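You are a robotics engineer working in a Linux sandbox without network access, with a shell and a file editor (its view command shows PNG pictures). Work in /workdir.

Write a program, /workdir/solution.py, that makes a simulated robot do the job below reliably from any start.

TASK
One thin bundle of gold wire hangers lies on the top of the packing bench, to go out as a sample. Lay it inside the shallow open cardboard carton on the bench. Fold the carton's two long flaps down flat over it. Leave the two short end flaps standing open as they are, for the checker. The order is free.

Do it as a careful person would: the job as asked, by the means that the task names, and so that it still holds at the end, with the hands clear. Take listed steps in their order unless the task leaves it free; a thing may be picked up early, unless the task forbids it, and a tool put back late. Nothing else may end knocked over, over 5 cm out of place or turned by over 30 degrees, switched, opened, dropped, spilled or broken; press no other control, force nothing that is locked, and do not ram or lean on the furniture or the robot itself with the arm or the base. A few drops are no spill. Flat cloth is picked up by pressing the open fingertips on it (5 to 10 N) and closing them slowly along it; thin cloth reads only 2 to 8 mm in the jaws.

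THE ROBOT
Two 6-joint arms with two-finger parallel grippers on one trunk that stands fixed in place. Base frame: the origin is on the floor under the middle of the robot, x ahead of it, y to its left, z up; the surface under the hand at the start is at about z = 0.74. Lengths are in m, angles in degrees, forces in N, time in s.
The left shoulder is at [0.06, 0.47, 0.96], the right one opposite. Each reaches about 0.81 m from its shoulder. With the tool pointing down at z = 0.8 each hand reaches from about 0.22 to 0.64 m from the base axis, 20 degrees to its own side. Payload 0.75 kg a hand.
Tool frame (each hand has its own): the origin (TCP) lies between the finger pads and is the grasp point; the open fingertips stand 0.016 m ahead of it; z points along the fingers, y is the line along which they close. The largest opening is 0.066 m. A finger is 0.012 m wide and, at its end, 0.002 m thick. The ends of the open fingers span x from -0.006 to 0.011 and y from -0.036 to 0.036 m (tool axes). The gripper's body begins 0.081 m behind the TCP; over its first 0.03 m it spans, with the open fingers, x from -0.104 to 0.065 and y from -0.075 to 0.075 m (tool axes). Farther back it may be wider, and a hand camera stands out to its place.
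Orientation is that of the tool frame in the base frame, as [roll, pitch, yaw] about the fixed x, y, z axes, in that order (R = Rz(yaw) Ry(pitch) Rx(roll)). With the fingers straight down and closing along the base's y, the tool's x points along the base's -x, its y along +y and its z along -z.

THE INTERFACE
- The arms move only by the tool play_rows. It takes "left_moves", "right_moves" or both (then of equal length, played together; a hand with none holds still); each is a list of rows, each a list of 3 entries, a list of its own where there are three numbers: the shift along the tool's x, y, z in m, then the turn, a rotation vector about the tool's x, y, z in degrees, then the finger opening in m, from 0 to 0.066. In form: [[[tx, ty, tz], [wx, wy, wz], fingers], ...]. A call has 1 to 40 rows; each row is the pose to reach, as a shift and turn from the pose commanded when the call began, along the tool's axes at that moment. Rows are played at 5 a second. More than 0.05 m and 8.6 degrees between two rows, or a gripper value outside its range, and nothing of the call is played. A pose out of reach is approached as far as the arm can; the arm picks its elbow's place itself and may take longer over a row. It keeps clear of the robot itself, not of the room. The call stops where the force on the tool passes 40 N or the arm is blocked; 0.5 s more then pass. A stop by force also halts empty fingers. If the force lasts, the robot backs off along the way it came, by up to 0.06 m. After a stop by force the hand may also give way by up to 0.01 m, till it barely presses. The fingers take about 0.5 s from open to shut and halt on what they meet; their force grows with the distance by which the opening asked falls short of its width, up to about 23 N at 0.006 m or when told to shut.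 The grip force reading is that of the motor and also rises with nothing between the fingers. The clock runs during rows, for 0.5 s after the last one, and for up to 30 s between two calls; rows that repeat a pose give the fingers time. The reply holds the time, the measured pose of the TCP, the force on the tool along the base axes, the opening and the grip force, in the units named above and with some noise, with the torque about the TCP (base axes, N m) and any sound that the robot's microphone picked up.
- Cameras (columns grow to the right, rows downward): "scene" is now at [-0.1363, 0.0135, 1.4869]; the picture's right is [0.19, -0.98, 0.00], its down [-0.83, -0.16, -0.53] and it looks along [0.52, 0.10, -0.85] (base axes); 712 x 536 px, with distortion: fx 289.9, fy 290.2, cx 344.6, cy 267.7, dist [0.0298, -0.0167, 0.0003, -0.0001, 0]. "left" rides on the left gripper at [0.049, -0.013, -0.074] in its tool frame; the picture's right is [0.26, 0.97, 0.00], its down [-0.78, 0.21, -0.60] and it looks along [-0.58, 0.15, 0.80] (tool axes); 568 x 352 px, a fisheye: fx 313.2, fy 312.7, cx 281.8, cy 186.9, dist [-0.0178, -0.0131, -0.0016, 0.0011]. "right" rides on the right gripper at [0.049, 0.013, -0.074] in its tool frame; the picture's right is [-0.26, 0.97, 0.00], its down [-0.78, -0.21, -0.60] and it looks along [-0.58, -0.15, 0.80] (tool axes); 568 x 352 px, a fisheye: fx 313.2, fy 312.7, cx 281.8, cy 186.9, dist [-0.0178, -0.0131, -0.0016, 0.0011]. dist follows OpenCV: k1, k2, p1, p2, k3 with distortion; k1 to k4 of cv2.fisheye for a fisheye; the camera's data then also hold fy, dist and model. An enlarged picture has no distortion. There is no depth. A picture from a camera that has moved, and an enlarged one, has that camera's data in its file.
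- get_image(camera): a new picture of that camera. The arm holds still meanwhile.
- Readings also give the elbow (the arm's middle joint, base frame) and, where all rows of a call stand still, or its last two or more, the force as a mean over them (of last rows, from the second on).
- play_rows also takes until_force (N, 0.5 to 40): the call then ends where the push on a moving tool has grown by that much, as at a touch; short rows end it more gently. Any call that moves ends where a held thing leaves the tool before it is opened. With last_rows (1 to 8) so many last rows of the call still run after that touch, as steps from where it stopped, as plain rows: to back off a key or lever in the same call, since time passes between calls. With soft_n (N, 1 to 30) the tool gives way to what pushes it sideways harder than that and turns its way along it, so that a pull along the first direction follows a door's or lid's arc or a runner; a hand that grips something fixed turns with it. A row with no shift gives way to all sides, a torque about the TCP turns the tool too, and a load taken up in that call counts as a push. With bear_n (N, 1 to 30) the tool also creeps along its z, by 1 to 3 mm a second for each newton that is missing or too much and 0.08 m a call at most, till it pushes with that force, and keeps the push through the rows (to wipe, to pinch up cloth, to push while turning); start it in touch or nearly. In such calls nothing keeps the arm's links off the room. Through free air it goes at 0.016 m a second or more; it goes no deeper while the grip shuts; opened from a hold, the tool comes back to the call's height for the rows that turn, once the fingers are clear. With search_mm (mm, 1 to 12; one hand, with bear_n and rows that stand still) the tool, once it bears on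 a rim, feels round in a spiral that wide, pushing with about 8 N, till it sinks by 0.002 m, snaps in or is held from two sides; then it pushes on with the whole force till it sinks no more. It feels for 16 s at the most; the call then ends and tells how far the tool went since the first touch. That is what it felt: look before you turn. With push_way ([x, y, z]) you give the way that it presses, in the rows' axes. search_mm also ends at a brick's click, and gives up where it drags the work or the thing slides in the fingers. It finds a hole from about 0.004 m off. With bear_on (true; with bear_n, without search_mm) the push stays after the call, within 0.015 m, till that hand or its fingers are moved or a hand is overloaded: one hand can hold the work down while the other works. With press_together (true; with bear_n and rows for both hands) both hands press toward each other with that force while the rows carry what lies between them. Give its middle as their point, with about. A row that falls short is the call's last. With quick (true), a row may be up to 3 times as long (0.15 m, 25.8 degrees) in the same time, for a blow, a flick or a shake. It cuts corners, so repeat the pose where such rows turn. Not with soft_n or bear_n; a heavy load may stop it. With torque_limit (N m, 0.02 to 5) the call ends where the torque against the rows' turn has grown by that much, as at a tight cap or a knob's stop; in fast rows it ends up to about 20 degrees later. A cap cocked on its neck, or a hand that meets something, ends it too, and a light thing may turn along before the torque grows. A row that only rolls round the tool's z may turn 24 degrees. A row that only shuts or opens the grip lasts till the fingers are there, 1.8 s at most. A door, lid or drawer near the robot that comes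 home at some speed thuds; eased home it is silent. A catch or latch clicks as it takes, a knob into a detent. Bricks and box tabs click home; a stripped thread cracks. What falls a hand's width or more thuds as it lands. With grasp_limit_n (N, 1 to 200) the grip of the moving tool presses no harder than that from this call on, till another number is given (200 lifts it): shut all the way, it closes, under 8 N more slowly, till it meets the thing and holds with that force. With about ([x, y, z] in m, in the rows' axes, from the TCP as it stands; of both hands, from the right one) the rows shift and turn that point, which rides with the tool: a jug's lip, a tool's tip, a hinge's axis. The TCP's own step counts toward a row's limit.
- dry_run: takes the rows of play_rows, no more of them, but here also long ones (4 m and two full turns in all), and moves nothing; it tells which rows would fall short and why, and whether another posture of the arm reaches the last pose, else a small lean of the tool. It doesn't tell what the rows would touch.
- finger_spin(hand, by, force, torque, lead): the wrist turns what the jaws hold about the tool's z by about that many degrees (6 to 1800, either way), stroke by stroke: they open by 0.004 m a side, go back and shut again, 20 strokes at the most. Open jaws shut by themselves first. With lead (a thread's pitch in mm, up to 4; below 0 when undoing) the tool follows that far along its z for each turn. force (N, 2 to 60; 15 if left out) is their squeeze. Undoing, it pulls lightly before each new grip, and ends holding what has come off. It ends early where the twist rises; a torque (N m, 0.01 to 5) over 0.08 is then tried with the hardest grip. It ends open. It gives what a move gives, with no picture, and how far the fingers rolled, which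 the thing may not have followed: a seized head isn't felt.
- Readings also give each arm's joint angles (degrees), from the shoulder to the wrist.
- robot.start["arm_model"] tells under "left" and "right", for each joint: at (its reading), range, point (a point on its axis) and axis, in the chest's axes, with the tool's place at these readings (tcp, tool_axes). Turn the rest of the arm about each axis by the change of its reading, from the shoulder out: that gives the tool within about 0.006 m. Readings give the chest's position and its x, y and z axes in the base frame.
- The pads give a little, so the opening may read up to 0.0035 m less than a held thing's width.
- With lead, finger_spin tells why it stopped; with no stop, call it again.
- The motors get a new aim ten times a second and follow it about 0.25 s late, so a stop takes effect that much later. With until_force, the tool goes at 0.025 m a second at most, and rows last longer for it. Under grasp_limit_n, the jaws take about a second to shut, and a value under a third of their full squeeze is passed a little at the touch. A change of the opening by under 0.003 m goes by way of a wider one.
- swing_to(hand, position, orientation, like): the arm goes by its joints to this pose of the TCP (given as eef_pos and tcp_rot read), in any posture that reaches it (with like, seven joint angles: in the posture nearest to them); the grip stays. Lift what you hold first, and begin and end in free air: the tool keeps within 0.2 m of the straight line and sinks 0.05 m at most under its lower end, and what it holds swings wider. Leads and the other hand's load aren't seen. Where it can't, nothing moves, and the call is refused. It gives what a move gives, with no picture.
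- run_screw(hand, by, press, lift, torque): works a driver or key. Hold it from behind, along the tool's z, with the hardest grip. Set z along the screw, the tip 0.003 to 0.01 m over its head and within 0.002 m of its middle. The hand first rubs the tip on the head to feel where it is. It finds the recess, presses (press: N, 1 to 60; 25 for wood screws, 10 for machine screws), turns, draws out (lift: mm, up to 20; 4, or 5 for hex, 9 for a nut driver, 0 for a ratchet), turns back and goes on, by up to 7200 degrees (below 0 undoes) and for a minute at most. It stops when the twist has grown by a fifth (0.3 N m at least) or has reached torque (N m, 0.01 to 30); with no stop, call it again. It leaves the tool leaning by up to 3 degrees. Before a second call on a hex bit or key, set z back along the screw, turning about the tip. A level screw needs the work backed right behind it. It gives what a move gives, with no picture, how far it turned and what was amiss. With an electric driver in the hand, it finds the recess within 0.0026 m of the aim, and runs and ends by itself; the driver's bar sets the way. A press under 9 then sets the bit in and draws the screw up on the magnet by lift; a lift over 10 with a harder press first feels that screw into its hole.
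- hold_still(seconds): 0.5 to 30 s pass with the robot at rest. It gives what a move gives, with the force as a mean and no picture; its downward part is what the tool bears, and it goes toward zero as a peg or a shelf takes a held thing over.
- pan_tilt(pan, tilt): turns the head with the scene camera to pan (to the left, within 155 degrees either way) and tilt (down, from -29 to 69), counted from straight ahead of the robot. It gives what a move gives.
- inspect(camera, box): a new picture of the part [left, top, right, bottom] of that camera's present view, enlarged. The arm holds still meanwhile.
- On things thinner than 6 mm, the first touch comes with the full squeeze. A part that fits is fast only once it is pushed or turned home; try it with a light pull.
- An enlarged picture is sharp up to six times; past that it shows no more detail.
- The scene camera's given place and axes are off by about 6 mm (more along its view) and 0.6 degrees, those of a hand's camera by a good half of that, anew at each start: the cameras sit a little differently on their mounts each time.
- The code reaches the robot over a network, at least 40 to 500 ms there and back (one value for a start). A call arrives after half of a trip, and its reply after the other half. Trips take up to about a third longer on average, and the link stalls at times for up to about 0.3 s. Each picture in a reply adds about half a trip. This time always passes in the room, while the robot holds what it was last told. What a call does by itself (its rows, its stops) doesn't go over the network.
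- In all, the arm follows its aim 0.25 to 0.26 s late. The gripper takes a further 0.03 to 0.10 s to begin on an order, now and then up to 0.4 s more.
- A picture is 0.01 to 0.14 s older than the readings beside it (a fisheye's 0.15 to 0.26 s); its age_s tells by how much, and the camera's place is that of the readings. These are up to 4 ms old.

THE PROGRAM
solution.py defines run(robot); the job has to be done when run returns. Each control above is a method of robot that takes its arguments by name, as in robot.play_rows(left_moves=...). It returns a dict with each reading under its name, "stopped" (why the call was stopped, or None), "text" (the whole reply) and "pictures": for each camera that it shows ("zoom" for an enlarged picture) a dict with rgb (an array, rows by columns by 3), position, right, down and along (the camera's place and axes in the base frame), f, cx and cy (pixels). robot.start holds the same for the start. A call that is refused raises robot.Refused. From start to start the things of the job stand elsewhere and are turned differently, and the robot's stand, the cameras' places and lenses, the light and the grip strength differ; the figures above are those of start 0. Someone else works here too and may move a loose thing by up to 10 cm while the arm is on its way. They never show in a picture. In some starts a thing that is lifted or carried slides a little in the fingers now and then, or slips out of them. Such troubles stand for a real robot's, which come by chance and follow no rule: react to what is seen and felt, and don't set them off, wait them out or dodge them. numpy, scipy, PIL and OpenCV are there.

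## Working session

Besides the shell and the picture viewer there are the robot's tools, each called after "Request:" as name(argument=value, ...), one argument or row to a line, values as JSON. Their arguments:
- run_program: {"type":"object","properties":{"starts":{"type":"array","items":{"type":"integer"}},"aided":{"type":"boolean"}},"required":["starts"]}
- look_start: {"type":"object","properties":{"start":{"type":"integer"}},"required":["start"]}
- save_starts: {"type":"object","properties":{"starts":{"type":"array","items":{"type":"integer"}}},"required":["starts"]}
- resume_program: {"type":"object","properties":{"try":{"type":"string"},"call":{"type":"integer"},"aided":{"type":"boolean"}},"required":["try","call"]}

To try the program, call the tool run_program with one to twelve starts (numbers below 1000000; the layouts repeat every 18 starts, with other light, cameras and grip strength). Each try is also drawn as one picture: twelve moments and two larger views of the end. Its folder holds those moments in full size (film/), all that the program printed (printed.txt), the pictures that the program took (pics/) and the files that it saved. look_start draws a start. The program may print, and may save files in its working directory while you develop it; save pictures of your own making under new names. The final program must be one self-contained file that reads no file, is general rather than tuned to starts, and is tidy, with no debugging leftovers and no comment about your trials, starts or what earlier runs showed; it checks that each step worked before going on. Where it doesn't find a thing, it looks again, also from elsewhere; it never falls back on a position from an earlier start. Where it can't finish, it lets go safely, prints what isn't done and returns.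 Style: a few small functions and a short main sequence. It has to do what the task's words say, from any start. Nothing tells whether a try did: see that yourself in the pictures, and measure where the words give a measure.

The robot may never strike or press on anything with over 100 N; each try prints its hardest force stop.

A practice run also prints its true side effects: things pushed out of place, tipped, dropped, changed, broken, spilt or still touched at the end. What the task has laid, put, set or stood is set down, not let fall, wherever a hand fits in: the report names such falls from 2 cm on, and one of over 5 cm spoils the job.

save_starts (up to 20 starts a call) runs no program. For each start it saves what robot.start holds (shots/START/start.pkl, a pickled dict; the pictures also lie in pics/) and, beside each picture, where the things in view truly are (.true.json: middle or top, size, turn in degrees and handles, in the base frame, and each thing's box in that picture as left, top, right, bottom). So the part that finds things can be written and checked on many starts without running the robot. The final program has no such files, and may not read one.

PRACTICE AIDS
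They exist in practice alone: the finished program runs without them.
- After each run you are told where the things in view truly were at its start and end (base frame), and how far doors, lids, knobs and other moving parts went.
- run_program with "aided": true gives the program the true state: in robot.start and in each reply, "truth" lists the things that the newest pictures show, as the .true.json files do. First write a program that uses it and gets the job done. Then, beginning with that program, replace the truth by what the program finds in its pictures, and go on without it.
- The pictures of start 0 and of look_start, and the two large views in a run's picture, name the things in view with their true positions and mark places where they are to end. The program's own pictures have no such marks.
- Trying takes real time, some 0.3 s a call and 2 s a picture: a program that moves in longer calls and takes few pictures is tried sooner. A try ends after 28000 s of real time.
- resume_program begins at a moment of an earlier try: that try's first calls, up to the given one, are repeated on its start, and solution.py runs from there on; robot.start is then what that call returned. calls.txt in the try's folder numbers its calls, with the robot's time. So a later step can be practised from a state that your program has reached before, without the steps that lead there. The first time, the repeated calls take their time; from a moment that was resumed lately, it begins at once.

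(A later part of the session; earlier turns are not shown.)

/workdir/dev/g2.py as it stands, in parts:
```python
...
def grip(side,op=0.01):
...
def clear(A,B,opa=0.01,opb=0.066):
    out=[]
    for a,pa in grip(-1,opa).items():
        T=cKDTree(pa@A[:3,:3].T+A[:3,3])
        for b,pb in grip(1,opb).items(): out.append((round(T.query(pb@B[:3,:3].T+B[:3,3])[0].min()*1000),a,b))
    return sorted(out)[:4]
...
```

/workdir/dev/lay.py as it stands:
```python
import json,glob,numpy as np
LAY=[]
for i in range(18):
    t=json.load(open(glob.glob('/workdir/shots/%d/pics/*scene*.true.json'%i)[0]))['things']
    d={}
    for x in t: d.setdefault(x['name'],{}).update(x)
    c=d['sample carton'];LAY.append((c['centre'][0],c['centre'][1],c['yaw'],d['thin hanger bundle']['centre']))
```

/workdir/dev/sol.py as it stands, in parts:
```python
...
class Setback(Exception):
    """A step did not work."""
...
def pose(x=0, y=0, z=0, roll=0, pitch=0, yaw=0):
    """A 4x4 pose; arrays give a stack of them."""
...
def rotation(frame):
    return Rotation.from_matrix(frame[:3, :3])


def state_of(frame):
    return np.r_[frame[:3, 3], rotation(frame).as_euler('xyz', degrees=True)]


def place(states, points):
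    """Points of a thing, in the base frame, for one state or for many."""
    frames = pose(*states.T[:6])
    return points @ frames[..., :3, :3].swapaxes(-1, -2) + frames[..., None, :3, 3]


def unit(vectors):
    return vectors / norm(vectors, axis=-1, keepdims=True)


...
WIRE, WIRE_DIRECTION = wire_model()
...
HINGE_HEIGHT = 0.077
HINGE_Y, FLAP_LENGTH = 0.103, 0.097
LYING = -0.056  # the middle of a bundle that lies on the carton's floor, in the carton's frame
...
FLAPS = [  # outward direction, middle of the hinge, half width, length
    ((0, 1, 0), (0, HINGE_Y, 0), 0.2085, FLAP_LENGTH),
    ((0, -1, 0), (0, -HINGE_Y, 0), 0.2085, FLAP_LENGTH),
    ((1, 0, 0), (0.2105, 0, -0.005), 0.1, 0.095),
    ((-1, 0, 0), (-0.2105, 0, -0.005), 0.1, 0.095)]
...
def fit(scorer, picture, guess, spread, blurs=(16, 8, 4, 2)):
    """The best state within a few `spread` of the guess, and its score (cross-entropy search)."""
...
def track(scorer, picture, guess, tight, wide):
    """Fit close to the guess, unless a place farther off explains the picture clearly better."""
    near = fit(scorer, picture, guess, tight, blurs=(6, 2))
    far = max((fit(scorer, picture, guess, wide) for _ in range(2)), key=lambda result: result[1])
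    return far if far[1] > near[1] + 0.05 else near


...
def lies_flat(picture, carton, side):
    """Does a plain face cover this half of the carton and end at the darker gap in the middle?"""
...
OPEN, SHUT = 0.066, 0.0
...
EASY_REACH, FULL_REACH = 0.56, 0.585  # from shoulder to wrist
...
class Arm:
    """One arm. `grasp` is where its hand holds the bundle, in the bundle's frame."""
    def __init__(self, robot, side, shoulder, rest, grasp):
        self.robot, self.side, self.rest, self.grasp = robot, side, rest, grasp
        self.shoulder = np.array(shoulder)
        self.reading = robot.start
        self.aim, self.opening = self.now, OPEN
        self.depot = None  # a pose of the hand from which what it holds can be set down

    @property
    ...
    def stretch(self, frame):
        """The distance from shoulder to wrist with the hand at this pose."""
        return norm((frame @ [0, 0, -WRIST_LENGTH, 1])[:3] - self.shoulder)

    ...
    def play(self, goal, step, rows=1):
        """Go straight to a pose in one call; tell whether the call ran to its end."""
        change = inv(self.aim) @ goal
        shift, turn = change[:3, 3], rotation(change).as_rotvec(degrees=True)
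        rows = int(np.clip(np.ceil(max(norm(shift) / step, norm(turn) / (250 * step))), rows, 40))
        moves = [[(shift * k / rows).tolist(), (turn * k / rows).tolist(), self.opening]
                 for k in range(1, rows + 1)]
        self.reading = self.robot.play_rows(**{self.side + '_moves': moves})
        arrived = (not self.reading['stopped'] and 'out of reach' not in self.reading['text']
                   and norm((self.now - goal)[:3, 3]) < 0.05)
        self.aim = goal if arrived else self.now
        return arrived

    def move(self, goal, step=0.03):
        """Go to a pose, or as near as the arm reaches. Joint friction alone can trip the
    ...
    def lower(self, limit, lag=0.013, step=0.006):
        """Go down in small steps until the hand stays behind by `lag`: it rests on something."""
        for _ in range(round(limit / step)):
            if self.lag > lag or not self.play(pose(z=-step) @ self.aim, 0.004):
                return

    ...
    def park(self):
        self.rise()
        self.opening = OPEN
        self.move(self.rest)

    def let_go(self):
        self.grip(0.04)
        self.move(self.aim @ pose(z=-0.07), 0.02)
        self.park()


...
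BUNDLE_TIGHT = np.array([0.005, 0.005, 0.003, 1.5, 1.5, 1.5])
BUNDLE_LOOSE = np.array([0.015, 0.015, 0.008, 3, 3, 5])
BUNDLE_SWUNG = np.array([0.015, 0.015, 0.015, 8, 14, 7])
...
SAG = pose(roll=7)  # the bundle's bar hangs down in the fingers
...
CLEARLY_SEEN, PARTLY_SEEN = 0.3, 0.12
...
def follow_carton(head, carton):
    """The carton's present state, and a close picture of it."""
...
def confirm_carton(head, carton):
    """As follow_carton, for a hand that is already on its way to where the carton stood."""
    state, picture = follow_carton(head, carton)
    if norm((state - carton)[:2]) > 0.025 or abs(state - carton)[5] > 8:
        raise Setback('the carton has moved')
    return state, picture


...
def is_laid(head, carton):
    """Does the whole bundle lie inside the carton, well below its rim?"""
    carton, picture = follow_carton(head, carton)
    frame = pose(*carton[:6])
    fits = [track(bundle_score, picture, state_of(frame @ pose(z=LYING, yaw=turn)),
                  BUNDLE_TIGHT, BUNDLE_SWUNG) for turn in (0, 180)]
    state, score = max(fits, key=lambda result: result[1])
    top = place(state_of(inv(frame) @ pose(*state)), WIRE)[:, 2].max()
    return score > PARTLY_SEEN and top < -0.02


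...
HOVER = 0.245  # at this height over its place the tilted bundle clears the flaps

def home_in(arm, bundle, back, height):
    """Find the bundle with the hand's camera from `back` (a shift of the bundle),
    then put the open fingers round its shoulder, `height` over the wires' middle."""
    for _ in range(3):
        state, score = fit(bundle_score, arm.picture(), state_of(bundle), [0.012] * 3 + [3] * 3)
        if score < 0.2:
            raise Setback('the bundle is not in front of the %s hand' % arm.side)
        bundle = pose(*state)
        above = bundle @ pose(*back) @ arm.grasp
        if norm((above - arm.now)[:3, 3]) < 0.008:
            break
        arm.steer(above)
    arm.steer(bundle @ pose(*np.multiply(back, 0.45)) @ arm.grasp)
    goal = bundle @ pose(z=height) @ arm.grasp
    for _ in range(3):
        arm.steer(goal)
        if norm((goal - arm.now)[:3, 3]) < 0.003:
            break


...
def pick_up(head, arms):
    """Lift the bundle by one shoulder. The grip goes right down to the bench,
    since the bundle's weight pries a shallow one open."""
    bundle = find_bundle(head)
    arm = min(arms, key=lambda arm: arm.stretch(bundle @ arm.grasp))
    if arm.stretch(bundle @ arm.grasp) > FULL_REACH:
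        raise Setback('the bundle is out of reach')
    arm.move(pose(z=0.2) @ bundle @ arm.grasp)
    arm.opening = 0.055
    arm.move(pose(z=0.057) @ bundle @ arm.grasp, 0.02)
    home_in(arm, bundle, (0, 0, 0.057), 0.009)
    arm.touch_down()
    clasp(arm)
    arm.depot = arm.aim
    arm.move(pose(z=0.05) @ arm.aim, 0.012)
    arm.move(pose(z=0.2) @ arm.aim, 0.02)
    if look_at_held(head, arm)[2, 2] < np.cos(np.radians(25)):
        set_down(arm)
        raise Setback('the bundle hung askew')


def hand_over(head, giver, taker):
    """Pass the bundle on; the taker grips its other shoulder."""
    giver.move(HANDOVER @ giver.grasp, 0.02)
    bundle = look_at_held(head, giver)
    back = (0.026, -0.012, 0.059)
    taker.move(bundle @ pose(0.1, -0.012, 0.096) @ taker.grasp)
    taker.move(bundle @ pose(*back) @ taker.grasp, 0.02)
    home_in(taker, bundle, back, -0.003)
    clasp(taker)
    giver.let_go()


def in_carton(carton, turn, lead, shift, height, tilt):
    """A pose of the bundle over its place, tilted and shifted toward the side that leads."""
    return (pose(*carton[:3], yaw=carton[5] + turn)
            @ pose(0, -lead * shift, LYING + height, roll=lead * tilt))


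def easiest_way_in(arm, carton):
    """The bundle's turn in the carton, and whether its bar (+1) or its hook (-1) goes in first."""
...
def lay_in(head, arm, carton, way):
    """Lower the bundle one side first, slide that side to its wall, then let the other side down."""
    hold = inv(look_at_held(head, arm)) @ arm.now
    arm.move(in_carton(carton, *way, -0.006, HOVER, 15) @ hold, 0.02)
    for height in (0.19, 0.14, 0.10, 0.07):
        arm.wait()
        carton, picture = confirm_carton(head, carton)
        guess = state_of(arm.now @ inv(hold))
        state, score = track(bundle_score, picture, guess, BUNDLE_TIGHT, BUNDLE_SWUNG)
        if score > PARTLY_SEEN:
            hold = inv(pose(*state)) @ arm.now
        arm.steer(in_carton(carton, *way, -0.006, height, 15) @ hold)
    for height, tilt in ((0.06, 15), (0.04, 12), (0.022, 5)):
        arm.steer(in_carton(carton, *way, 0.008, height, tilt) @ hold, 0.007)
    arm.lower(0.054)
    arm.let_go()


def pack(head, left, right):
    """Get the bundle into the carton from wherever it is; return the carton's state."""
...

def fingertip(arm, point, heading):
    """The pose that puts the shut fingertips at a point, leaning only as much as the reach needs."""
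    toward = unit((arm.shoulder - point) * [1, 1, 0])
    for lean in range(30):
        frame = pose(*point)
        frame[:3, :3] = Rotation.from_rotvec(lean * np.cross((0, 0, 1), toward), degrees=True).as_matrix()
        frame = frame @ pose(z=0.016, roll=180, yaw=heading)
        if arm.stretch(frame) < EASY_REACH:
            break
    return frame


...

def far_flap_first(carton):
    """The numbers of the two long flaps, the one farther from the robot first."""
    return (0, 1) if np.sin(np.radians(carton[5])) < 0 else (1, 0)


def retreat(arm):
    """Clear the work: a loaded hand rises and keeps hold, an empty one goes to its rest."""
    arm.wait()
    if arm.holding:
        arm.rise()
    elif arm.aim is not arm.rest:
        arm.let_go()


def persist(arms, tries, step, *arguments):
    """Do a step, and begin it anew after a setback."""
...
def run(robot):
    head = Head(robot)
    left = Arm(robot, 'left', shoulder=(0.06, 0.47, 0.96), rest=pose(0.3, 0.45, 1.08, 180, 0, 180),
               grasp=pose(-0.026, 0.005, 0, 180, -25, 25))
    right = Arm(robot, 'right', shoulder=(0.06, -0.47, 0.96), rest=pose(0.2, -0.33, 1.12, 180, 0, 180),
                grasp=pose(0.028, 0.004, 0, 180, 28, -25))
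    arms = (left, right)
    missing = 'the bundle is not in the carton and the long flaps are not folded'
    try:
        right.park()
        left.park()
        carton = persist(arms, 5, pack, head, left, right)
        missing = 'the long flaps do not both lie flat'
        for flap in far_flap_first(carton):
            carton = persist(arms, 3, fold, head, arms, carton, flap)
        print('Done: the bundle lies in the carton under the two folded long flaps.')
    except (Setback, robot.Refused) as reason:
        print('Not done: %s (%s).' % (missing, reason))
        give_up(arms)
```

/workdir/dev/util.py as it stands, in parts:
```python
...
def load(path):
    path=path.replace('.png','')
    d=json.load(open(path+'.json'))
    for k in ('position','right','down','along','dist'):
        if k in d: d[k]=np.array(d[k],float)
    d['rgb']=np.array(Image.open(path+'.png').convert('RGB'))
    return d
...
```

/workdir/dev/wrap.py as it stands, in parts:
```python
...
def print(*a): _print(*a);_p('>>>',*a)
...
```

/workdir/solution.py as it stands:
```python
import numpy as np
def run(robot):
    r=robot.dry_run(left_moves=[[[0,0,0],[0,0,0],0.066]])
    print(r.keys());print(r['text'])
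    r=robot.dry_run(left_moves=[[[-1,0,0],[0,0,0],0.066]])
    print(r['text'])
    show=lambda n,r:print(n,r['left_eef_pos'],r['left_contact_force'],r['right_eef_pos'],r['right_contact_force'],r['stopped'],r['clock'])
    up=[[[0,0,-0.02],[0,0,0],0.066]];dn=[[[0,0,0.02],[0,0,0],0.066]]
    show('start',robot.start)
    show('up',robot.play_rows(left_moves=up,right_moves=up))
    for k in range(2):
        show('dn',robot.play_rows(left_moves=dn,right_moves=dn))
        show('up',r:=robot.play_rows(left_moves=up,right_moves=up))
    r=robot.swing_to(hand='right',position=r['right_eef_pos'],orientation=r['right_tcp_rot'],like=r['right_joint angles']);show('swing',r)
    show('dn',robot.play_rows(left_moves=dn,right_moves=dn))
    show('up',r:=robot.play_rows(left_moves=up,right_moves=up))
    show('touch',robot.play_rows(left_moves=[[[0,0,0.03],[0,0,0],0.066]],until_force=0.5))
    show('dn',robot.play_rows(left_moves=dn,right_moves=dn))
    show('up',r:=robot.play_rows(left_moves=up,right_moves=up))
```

View /workdir/pics/m.png

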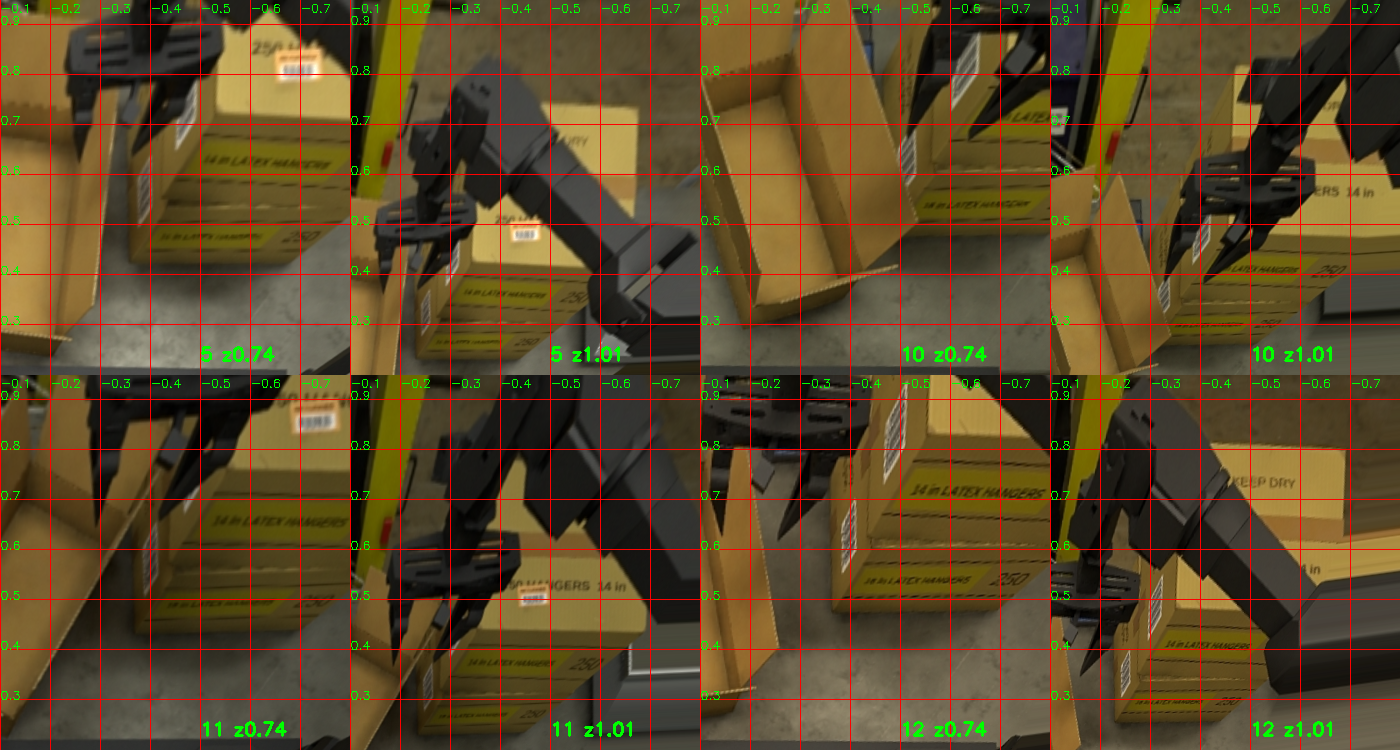

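```bash
cd /workdir; cp dev/sol.py dev/sol_v2.py; python3 - <<'E'
s=open('dev/sol.py').read()
def rep(a,b):
    global s
    assert s.count(a)==1,(s.count(a),a)
    s=s.replace(a,b)
rep("""        self.aim, self.opening = self.now, OPEN
""","""        self.aim, self.opening = self.now, OPEN
        self.other = None
""")
rep("""        arrived = (not self.reading['stopped'] and 'out of reach' not in self.reading['text']
                   and norm((self.now - goal)[:3, 3]) < 0.05)
        self.aim = goal if arrived else self.now
        return arrived
""","""        arrived = not self.reading['stopped'] and 'out of reach' not in self.reading['text']
        self.aim = goal if arrived else self.now
        if self.reading['stopped']:  # a stop leaves both arms aiming where they stand
            self.other.reading = self.reading
            self.other.aim = self.other.now
        return arrived
""")
rep("""    def let_go(self):
        self.grip(0.04)
        self.move(self.aim @ pose(z=-0.07), 0.02)
""","""    def let_go(self):
        \"\"\"Open and leave on a slant, clear of the other hand and of the carton's walls.\"\"\"
        self.grip(0.04)
        self.move(self.aim @ pose(-0.07, 0, -0.085), 0.02)
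""")
rep("""    fits = [track(bundle_score, picture, state_of(frame @ pose(z=LYING, yaw=turn)),
                  BUNDLE_TIGHT, BUNDLE_SWUNG) for turn in (0, 180)]
    state, score = max(fits, key=lambda result: result[1])
    top = place(state_of(inv(frame) @ pose(*state)), WIRE)[:, 2].max()
    return score > PARTLY_SEEN and top < -0.02
""","""    flat, propped = 0, 0
    for turn, spread in itertools.product((0, 180), (BUNDLE_TIGHT, BUNDLE_LOOSE, BUNDLE_SWUNG)):
        state, score = fit(bundle_score, picture, state_of(frame @ pose(z=LYING, yaw=turn)), spread)
        heights = place(state_of(inv(frame) @ pose(*state)), WIRE)[:, 2]
        if heights.min() < -HINGE_HEIGHT:
            continue
        if heights.max() < -0.02:
            flat = max(flat, score)
        else:
            propped = max(propped, score)
    return flat > max(PARTLY_SEEN, propped - 0.05)
""")
rep("""def home_in(arm, bundle, back, height):
    \"\"\"Find the bundle with the hand's camera from `back` (a shift of the bundle),
    then put the open fingers round its shoulder, `height` over the wires' middle.\"\"\"
    for _ in range(3):
        state, score = fit(bundle_score, arm.picture(), state_of(bundle), [0.012] * 3 + [3] * 3)
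        if score < 0.2:
""","""def home_in(arm, bundle, back, height, hidden):
    \"\"\"Find the bundle with the hand's camera from `back` (a shift of the bundle), then put
    the open fingers round its shoulder, `height` over the wires' middle. Where the other
    hand hides much of it, the picture may change its turn only a little.\"\"\"
    turn, least = (1.5, 0.2) if hidden else (3, 0.45)
    for _ in range(3):
        state, score = fit(bundle_score, arm.picture(), state_of(bundle), [0.012] * 3 + [turn] * 3)
        if score < least:
""")
rep("home_in(arm, bundle, (0, 0, 0.057), 0.009)","home_in(arm, bundle, (0, 0, 0.057), 0.009, hidden=False)")
rep("home_in(taker, bundle, back, -0.003)","home_in(taker, bundle, back, -0.003, hidden=True)")
rep("back = (0.026, -0.012, 0.059)","back = (0.033, -0.015, 0.055)")
rep("""    arm.lower(0.054)
    arm.let_go()
""","""    arm.lower(0.054)
    if (arm.now @ inv(hold))[2, 3] > carton[2] + LYING + 0.03:
        raise Setback('the bundle is caught on the rim')
    arm.let_go()
""")
a=s.index("def fingertip(");b=s.index("def far_flap_first")
s=s[:a]+'''def crowding(point):
    """How far a point lies in the front right of the bench, where the stacked boxes stand."""
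    return max(0, min(point[0] - 0.33, -0.2 - point[1]))


def fingertip(arm, point, heading):
    """The pose that puts the shut fingertips at a point. The hand leans toward its shoulder
    as much as the reach needs, and fully where the point is close to the stacked boxes."""
    toward = unit((arm.shoulder - point) * [1, 1, 0])
    for lean in range(30):
        frame = pose(*point)
        frame[:3, :3] = Rotation.from_rotvec(lean * np.cross((0, 0, 1), toward), degrees=True).as_matrix()
        frame = frame @ pose(z=0.016, roll=180, yaw=heading)
        if arm.stretch(frame) < EASY_REACH and (point[0] < 0.36 or point[1] > -0.3):
            break
    return frame


def easiest_way_over(arms, carton, y):
    """The arm that best reaches a point beside the carton at this y, and that point's x."""
    def effort(choice):
        arm, x = choice
        point = place(carton, np.array([[x, y, 0]]))[0]
        return max(0.45, norm(point - arm.shoulder)) + 0.25 * abs(x) + 3 * crowding(point)
    return min(itertools.product(arms, (-0.17, -0.08, 0, 0.08, 0.17)), key=effort)


def sweep(arms, carton, flap, allowance):
    """An arm and its poses: down outside the flap, up and over with it, and down on it."""
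    side = FLAPS[flap][0][1]
    edge_on = side * np.sin(np.radians(carton[5])) > 0.4  # to the head, which hides its splay
    splay = np.radians(allowance + max(30 if edge_on else 10, -carton[6 + flap]))
    outside = HINGE_Y + FLAP_LENGTH * np.sin(splay) + 0.04
    low = max(0.02, FLAP_LENGTH * np.cos(splay) - 0.04)
    arm, x = easiest_way_over(arms, carton, side * outside)
    heading = carton[5] + 90 * np.sign(pose(*carton[:6])[:3, 1] @ (arm.shoulder - carton[:3]))
    path = np.array([(x, outside, 0.2), (x, outside, 0.125), (x, outside, low), (0.9 * x, 0.125, 0.065),
                     (0.75 * x, 0.07, 0.06), (0.6 * x, 0.045, 0.04), (0.5 * x, 0.04, 0.012)])
    return arm, [fingertip(arm, point, heading) for point in place(carton, path * [1, side, 1])]


def fold(head, arms, carton, flap, allowances):
    """Sweep one long flap over with a shut hand and press it flat; return the carton's state.
    Each new attempt allows for a flap that is splayed wider than it looks."""
    carton = follow_carton(head, carton)[0]
    arm, (above, *frames) = sweep(arms, carton, flap, next(allowances))
    arm.grip(SHUT)
    arm.move(above)
    confirm_carton(head, carton)
    for frame in frames:
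        arm.move(frame, 0.015)
    arm.lower(0.048)
    arm.park()
    carton[6 + flap] = 90
    carton, picture = follow_carton(head, carton)
    if not lies_flat(picture, carton, FLAPS[flap][0][1]):
        raise Setback('a long flap does not lie flat')
    return carton


'''+s[b:]
rep("elif arm.aim is not arm.rest:","elif norm((arm.aim - arm.rest)[:3, 3]) > 0.03:")
rep("grasp=pose(0.028, 0.004, 0, 180, 28, -25))\n","grasp=pose(0.03, 0.003, 0, 180, 34, -25))\n    left.other, right.other = right, left\n")
rep("persist(arms, 3, fold, head, arms, carton, flap)","persist(arms, 4, fold, head, arms, carton, flap, itertools.count(10, 15))")
open('dev/sol.py','w').write(s)
E
cat > dev/g9.py <<'E'
import sys,pickle;sys.path.insert(0,'dev')
from sol import *
import sol_v2
from g2 import grip,clear
from lay import LAY
np.set_printoptions(suppress=True,linewidth=200)
class R: start=pickle.load(open('/workdir/shots/0/start.pkl','rb'))
left=Arm(R,'left',(0.06,0.47,0.96),None,pose(-0.026,0.005,0,180,-25,25))
right=Arm(R,'right',(0.06,-0.47,0.96),None,pose(0.03,0.003,0,180,34,-25))
old=Arm(R,'right',(0.06,-0.47,0.96),None,pose(0.028,0.004,0,180,28,-25))
L=pose(z=.003)@left.grasp;Rr=pose(z=-.003)@right.grasp
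print('in',[clear(L,pose(*np.multiply((0.033,-0.015,0.055),k))@Rr)[0] for k in(1,.45,.2,0)])
print('out',[clear(L@pose(-.07*k,0,-.085*k),Rr,.04,.007)[0] for k in(0,.1,.2,.3,.5,1)])
def boxd(P,lo,hi): return norm(np.maximum(np.maximum(np.array(lo)-P,P-np.array(hi)),0),axis=1).min()
def flapd(P,carton,k,ang):
    o,h,half,ln=FLAPS[k];o=np.array(o);a=np.radians(ang);u=np.array([0,0,np.cos(a)])-np.sin(a)*o;v=np.cross(o,(0,0,1));w=np.cross(u,v)
    Q=(P-carton[:3])@pose(*carton[:6])[:3,:3]-h
    return boxd(np.c_[Q@u,Q@v,Q@w],(0,-half,0),(ln,half,0))
for i,(x,y,yaw,b) in enumerate(LAY):
    c=np.array([x,y,0.817,0,0,yaw,-20,-20,-30,-30.])
    o='%2d'%i
    for arm in(old,right):
        w=easiest_way_in(arm,c);o+=' %-9s %.3f'%(w,max(arm.stretch(bb@inv(SAG)@arm.grasp) for bb in(in_carton(c,*w,0,HOVER,15),in_carton(c,*w,0,0,5))))
    for flap in far_flap_first(c):
        arm,F=sweep((left,right),c,flap,10);G=grip(1,0);P=np.concatenate(list(G.values()));NF=np.concatenate([v for k,v in G.items() if k!='fing'])
        d=np.full(4,9.)
        for n,(A,B) in enumerate(zip(F,F[1:])):
            ch=inv(A)@B
            for t in np.linspace(0,1,5):
                T=np.eye(4);T[:3,3]=ch[:3,3]*t;T[:3,:3]=Rotation.from_rotvec(rotation(ch).as_rotvec()*t).as_matrix();T=A@T
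                W=P@T[:3,:3].T+T[:3,3]
                d=np.minimum(d,[boxd(W,(b[0]-.01,-2,0),(2,b[1]-.85,1.01)),boxd(W,(b[0]+.335,b[1]-.69,0),(2,b[1]-.29,1.0)),min(flapd(W,c,k,-30) for k in(2,3)),flapd(NF@T[:3,:3].T+T[:3,3],c,flap,-10) if n<3 else 9])
        p=(F[2]@[0,0,.016,1])[:3];loc=(inv(pose(*c[:6]))@[*p,1])[:3];zc=pose(*c[:6])[:3,1]@F[2][:3,2]*FLAPS[flap][0][1]
        o+=' | %s %s x%5.2f lean%3d across%4d str %.3f box,stand,short,long %-17s'%(arm.side[0],p[:2].round(2),loc[0],np.degrees(np.arccos(-F[2][2,2])),np.degrees(np.arcsin(zc)),max(arm.stretch(f) for f in F),np.minimum(d*1000,99).astype(int))
    print(o)
E
python3 dev/g9.py
```

```text
in [(41, 'rail', 'fing'), (29, 'rail', 'fing'), (22, 'rail', 'rail'), (16, 'rail', 'rail')]
out [(16, 'rail', 'rail'), (19, 'cam', 'head'), (23, 'cam', 'head'), (28, 'cam', 'head'), (39, 'cam', 'head'), (85, 'cam', 'head')]
 0 (0, 1)    0.472 (0, 1)    0.454 | l [0.53 0.15] x-0.17 lean  4 across   3 str 0.560 box,stand,short,long [99 82 72 32]     | r [ 0.2  -0.13] x 0.00 lean  0 across   0 str 0.501 box,stand,short,long [99 99 99 47]    
 1 (0, 1)    0.543 (0, 1)    0.528 | l [0.62 0.16] x-0.17 lean 23 across  15 str 0.587 box,stand,short,long [99 48 36 11]     | r [ 0.3  -0.13] x-0.00 lean  0 across   0 str 0.557 box,stand,short,long [99 99 99 47]    
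 2 (180, 1)  0.488 (180, 1)  0.470 | l [0.54 0.17] x 0.17 lean  4 across   3 str 0.560 box,stand,short,long [99 68 72 32]     | r [ 0.21 -0.1 ] x 0.00 lean  0 across   0 str 0.525 box,stand,short,long [99 99 99 47]    
 3 (0, 1)    0.564 (0, 1)    0.552 | l [0.48 0.24] x-0.17 lean  0 across   0 str 0.552 box,stand,short,long [99 99 76 39]     | r [ 0.27 -0.14] x 0.00 lean  0 across   0 str 0.559 box,stand,short,long [99 99 99 47]    
 4 (0, 1)    0.475 (0, 1)    0.452 | r [ 0.6  -0.15] x 0.00 lean 21 across  11 str 0.580 box,stand,short,long [90 48 99 16]     | l [0.28 0.09] x-0.08 lean  0 across   0 str 0.557 box,stand,short,long [99 99 99 47]    
 5 (0, -1)   0.481 (0, -1)   0.477 | l [0.31 0.08] x 0.17 lean  0 across   0 str 0.560 box,stand,short,long [99 99 65 50]     | r [ 0.27 -0.3 ] x 0.17 lean  0 across   0 str 0.445 box,stand,short,long [72 99 76 50]    
 6 (180, 1)  0.504 (180, 1)  0.488 | l [0.54 0.17] x 0.17 lean  6 across   3 str 0.560 box,stand,short,long [99 69 70 31]     | r [ 0.24 -0.14] x 0.00 lean  0 across   0 str 0.525 box,stand,short,long [99 99 99 47]    
 7 (0, 1)    0.543 (0, 1)    0.529 | l [0.62 0.15] x-0.17 lean 27 across  17 str 0.596 box,stand,short,long [99 92 30  9]     | r [ 0.31 -0.15] x 0.00 lean  0 across   0 str 0.559 box,stand,short,long [99 99 99 47]    
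 8 (180, 1)  0.473 (180, 1)  0.451 | r [ 0.57 -0.19] x-0.17 lean  9 across   8 str 0.559 box,stand,short,long [23 62 65 27]     | r [ 0.17 -0.11] x-0.08 lean  0 across   0 str 0.498 box,stand,short,long [99 99 99 47]    
 9 (0, 1)    0.553 (0, 1)    0.544 | l [0.46 0.2 ] x-0.17 lean  0 across   0 str 0.558 box,stand,short,long [99 99 76 50]     | r [ 0.29 -0.19] x 0.00 lean  0 across   0 str 0.534 box,stand,short,long [95 99 99 47]    
10 (180, -1) 0.469 (180, -1) 0.452 | r [ 0.42 -0.45] x-0.17 lean 29 across   6 str 0.447 box,stand,short,long [22 99 27 30]     | r [ 0.31 -0.09] x-0.17 lean  0 across   0 str 0.532 box,stand,short,long [99 99 76 39]    
11 (0, -1)   0.517 (0, -1)   0.523 | l [0.41 0.12] x 0.17 lean  0 across   0 str 0.560 box,stand,short,long [99 99 60 50]     | r [ 0.29 -0.27] x 0.08 lean  0 across   0 str 0.482 box,stand,short,long [75 99 99 47]    
12 (180, -1) 0.541 (180, -1) 0.534 | r [ 0.33 -0.25] x-0.17 lean  0 across   0 str 0.516 box,stand,short,long [97 99 76 50]     | l [0.36 0.14] x-0.08 lean  0 across   0 str 0.557 box,stand,short,long [99 99 99 50]    
13 (180, 1)  0.515 (180, 1)  0.493 | r [ 0.58 -0.18] x-0.08 lean 14 across   7 str 0.560 box,stand,short,long [74 60 99 27]     | l [0.26 0.07] x 0.00 lean  0 across   0 str 0.560 box,stand,short,long [99 99 99 47]    
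14 (0, 1)    0.504 (0, 1)    0.482 | r [ 0.65 -0.15] x 0.08 lean 29 across  23 str 0.613 box,stand,short,long [99 22 84  5]     | r [ 0.25 -0.11] x 0.08 lean  0 across   0 str 0.531 box,stand,short,long [99 99 99 47]    
15 (0, 1)    0.507 (0, 1)    0.494 | l [0.58 0.11] x-0.17 lean 23 across  12 str 0.585 box,stand,short,long [99 67 35 14]     | r [ 0.28 -0.2 ] x 0.00 lean  0 across   0 str 0.510 box,stand,short,long [99 99 99 47]    
16 (180, 1)  0.576 (180, 1)  0.565 | l [0.48 0.25] x 0.17 lean  0 across   0 str 0.552 box,stand,short,long [99 99 76 50]     | r [ 0.29 -0.14] x-0.00 lean  0 across   0 str 0.559 box,stand,short,long [99 99 99 47]    
17 (0, 1)    0.541 (0, 1)    0.526 | l [0.51 0.23] x-0.17 lean  0 across   0 str 0.557 box,stand,short,long [99 99 76 39]     | r [ 0.25 -0.11] x 0.00 lean  0 across   0 str 0.558 box,stand,short,long [99 99 99 47]    
```

```bash
cd /workdir; python3 - <<'E'
s=open('dev/sol.py').read()
def rep(a,b):
    global s
    assert s.count(a)==1,(s.count(a),a)
    s=s.replace(a,b)
rep("-0.2 - point[1]))","-0.18 - point[1]))")
rep("itertools.product(arms, (-0.17, -0.08, 0, 0.08, 0.17))","itertools.product(arms, np.linspace(-0.17, 0.17, 11))")
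rep("FLAP_LENGTH * np.cos(splay) - 0.04)","FLAP_LENGTH * np.cos(splay) - 0.03)")
rep("(0.9 * x, 0.125, 0.065)","(0.9 * x, 0.12, 0.063)")
open('dev/sol.py','w').write(s)
E
sed -i 's/max(arm.stretch(f) for f in F)/max(arm.stretch(f) for f in F[1:])/' dev/g9.py; python3 dev/g9.py | tail -18 | cut -c1-3,35- | sed 's/box,stand,short,long //g'; cat dev/sol.py dev/wrap.py > solution.py
```

```text
 0  | l [0.53 0.15] x-0.17 lean  4 across   3 str 0.560 [99 83 74 42]     | r [ 0.2  -0.13] x 0.00 lean  0 across   0 str 0.501 [99 99 99 50]    
 1  | l [0.62 0.16] x-0.17 lean 24 across  16 str 0.560 [99 51 39 20]     | r [ 0.3  -0.13] x-0.00 lean  0 across   0 str 0.557 [99 99 99 50]    
 2  | l [0.54 0.17] x 0.17 lean  6 across   4 str 0.559 [99 71 74 41]     | r [ 0.21 -0.1 ] x 0.00 lean  0 across   0 str 0.525 [99 99 99 50]    
 3  | l [0.48 0.24] x-0.17 lean  0 across   0 str 0.532 [99 99 79 48]     | r [ 0.27 -0.14] x 0.00 lean  0 across   0 str 0.559 [99 99 99 50]    
 4  | r [ 0.59 -0.18] x 0.03 lean 15 across   8 str 0.560 [68 58 99 34]     | l [0.29 0.11] x-0.10 lean  0 across   0 str 0.559 [99 99 99 50]    
 5  | l [0.31 0.08] x 0.17 lean  0 across   0 str 0.560 [99 99 65 54]     | r [ 0.3  -0.31] x 0.14 lean  0 across   0 str 0.456 [40 99 93 54]    
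 6  | l [0.54 0.17] x 0.17 lean  7 across   4 str 0.560 [99 73 72 40]     | r [ 0.24 -0.14] x 0.00 lean  0 across   0 str 0.525 [99 99 99 50]    
 7  | l [0.62 0.15] x-0.17 lean 27 across  17 str 0.569 [99 92 34 18]     | r [ 0.31 -0.15] x 0.00 lean  0 across   0 str 0.559 [99 99 99 50]    
 8  | l [0.56 0.15] x 0.17 lean 12 across   9 str 0.559 [99 70 67 33]     | r [ 0.17 -0.06] x-0.03 lean  0 across   0 str 0.517 [99 99 99 50]    
 9  | l [0.46 0.2 ] x-0.17 lean  0 across   0 str 0.558 [99 99 79 54]     | r [ 0.29 -0.19] x 0.00 lean  0 across   0 str 0.534 [95 99 99 50]    
10  | r [ 0.42 -0.45] x-0.17 lean 29 across   6 str 0.447 [22 99 27 33]     | r [ 0.31 -0.09] x-0.17 lean  0 across   0 str 0.498 [99 99 79 48]    
11  | l [0.41 0.12] x 0.17 lean  0 across   0 str 0.560 [99 99 60 54]     | r [ 0.33 -0.29] x 0.03 lean  0 across   0 str 0.489 [31 99 99 50]    
12  | r [ 0.33 -0.25] x-0.17 lean  0 across   0 str 0.516 [97 99 79 54]     | l [0.34 0.14] x-0.10 lean  0 across   0 str 0.559 [99 99 99 54]    
13  | r [ 0.59 -0.17] x-0.07 lean 16 across   9 str 0.560 [82 58 99 30]     | l [0.27 0.1 ] x 0.03 lean  0 across   0 str 0.559 [99 99 99 50]    
14  | r [ 0.64 -0.17] x 0.10 lean 29 across  24 str 0.576 [99 27 72 13]     | r [ 0.25 -0.1 ] x 0.07 lean  0 across   0 str 0.536 [99 99 99 50]    
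15  | l [0.58 0.11] x-0.17 lean 23 across  12 str 0.559 [99 69 38 23]     | r [ 0.28 -0.2 ] x 0.00 lean  0 across   0 str 0.510 [99 99 99 50]    
16  | l [0.48 0.25] x 0.17 lean  0 across   0 str 0.537 [99 99 79 54]     | r [ 0.29 -0.14] x-0.00 lean  0 across   0 str 0.559 [99 99 99 50]    
17  | l [0.51 0.23] x-0.17 lean  0 across   0 str 0.546 [99 99 79 48]     | r [ 0.25 -0.11] x 0.00 lean  0 across   0 str 0.558 [99 99 99 50]    
```

```bash
cd /workdir; sed -i 's/min(point\[0\] - 0.33, -0.18/min(point[0] - 0.28, -0.18/' dev/sol.py; python3 dev/g9.py | tail -18 | cut -c1-3,35- | sed 's/box,stand,short,long //g' | sed -n '6p;10,13p'; cat dev/sol.py dev/wrap.py > solution.py
```

```text
 5  | l [0.31 0.08] x 0.17 lean  0 across   0 str 0.560 [99 99 65 54]     | r [ 0.27 -0.3 ] x 0.17 lean  0 across   0 str 0.445 [72 99 79 54]    
 9  | l [0.46 0.2 ] x-0.17 lean  0 across   0 str 0.558 [99 99 79 54]     | r [ 0.27 -0.17] x-0.03 lean  0 across   0 str 0.536 [99 99 99 50]    
10  | r [ 0.42 -0.45] x-0.17 lean 29 across   6 str 0.447 [22 99 27 33]     | r [ 0.31 -0.09] x-0.17 lean  0 across   0 str 0.498 [99 99 79 48]    
11  | l [0.41 0.12] x 0.17 lean  0 across   0 str 0.560 [99 99 60 54]     | r [ 0.27 -0.26] x 0.10 lean  0 across   0 str 0.479 [96 99 99 50]    
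12  | r [ 0.43 -0.23] x-0.07 lean  0 across   0 str 0.556 [55 99 99 54]     | l [0.34 0.14] x-0.10 lean  0 across   0 str 0.559 [99 99 99 54]    
```

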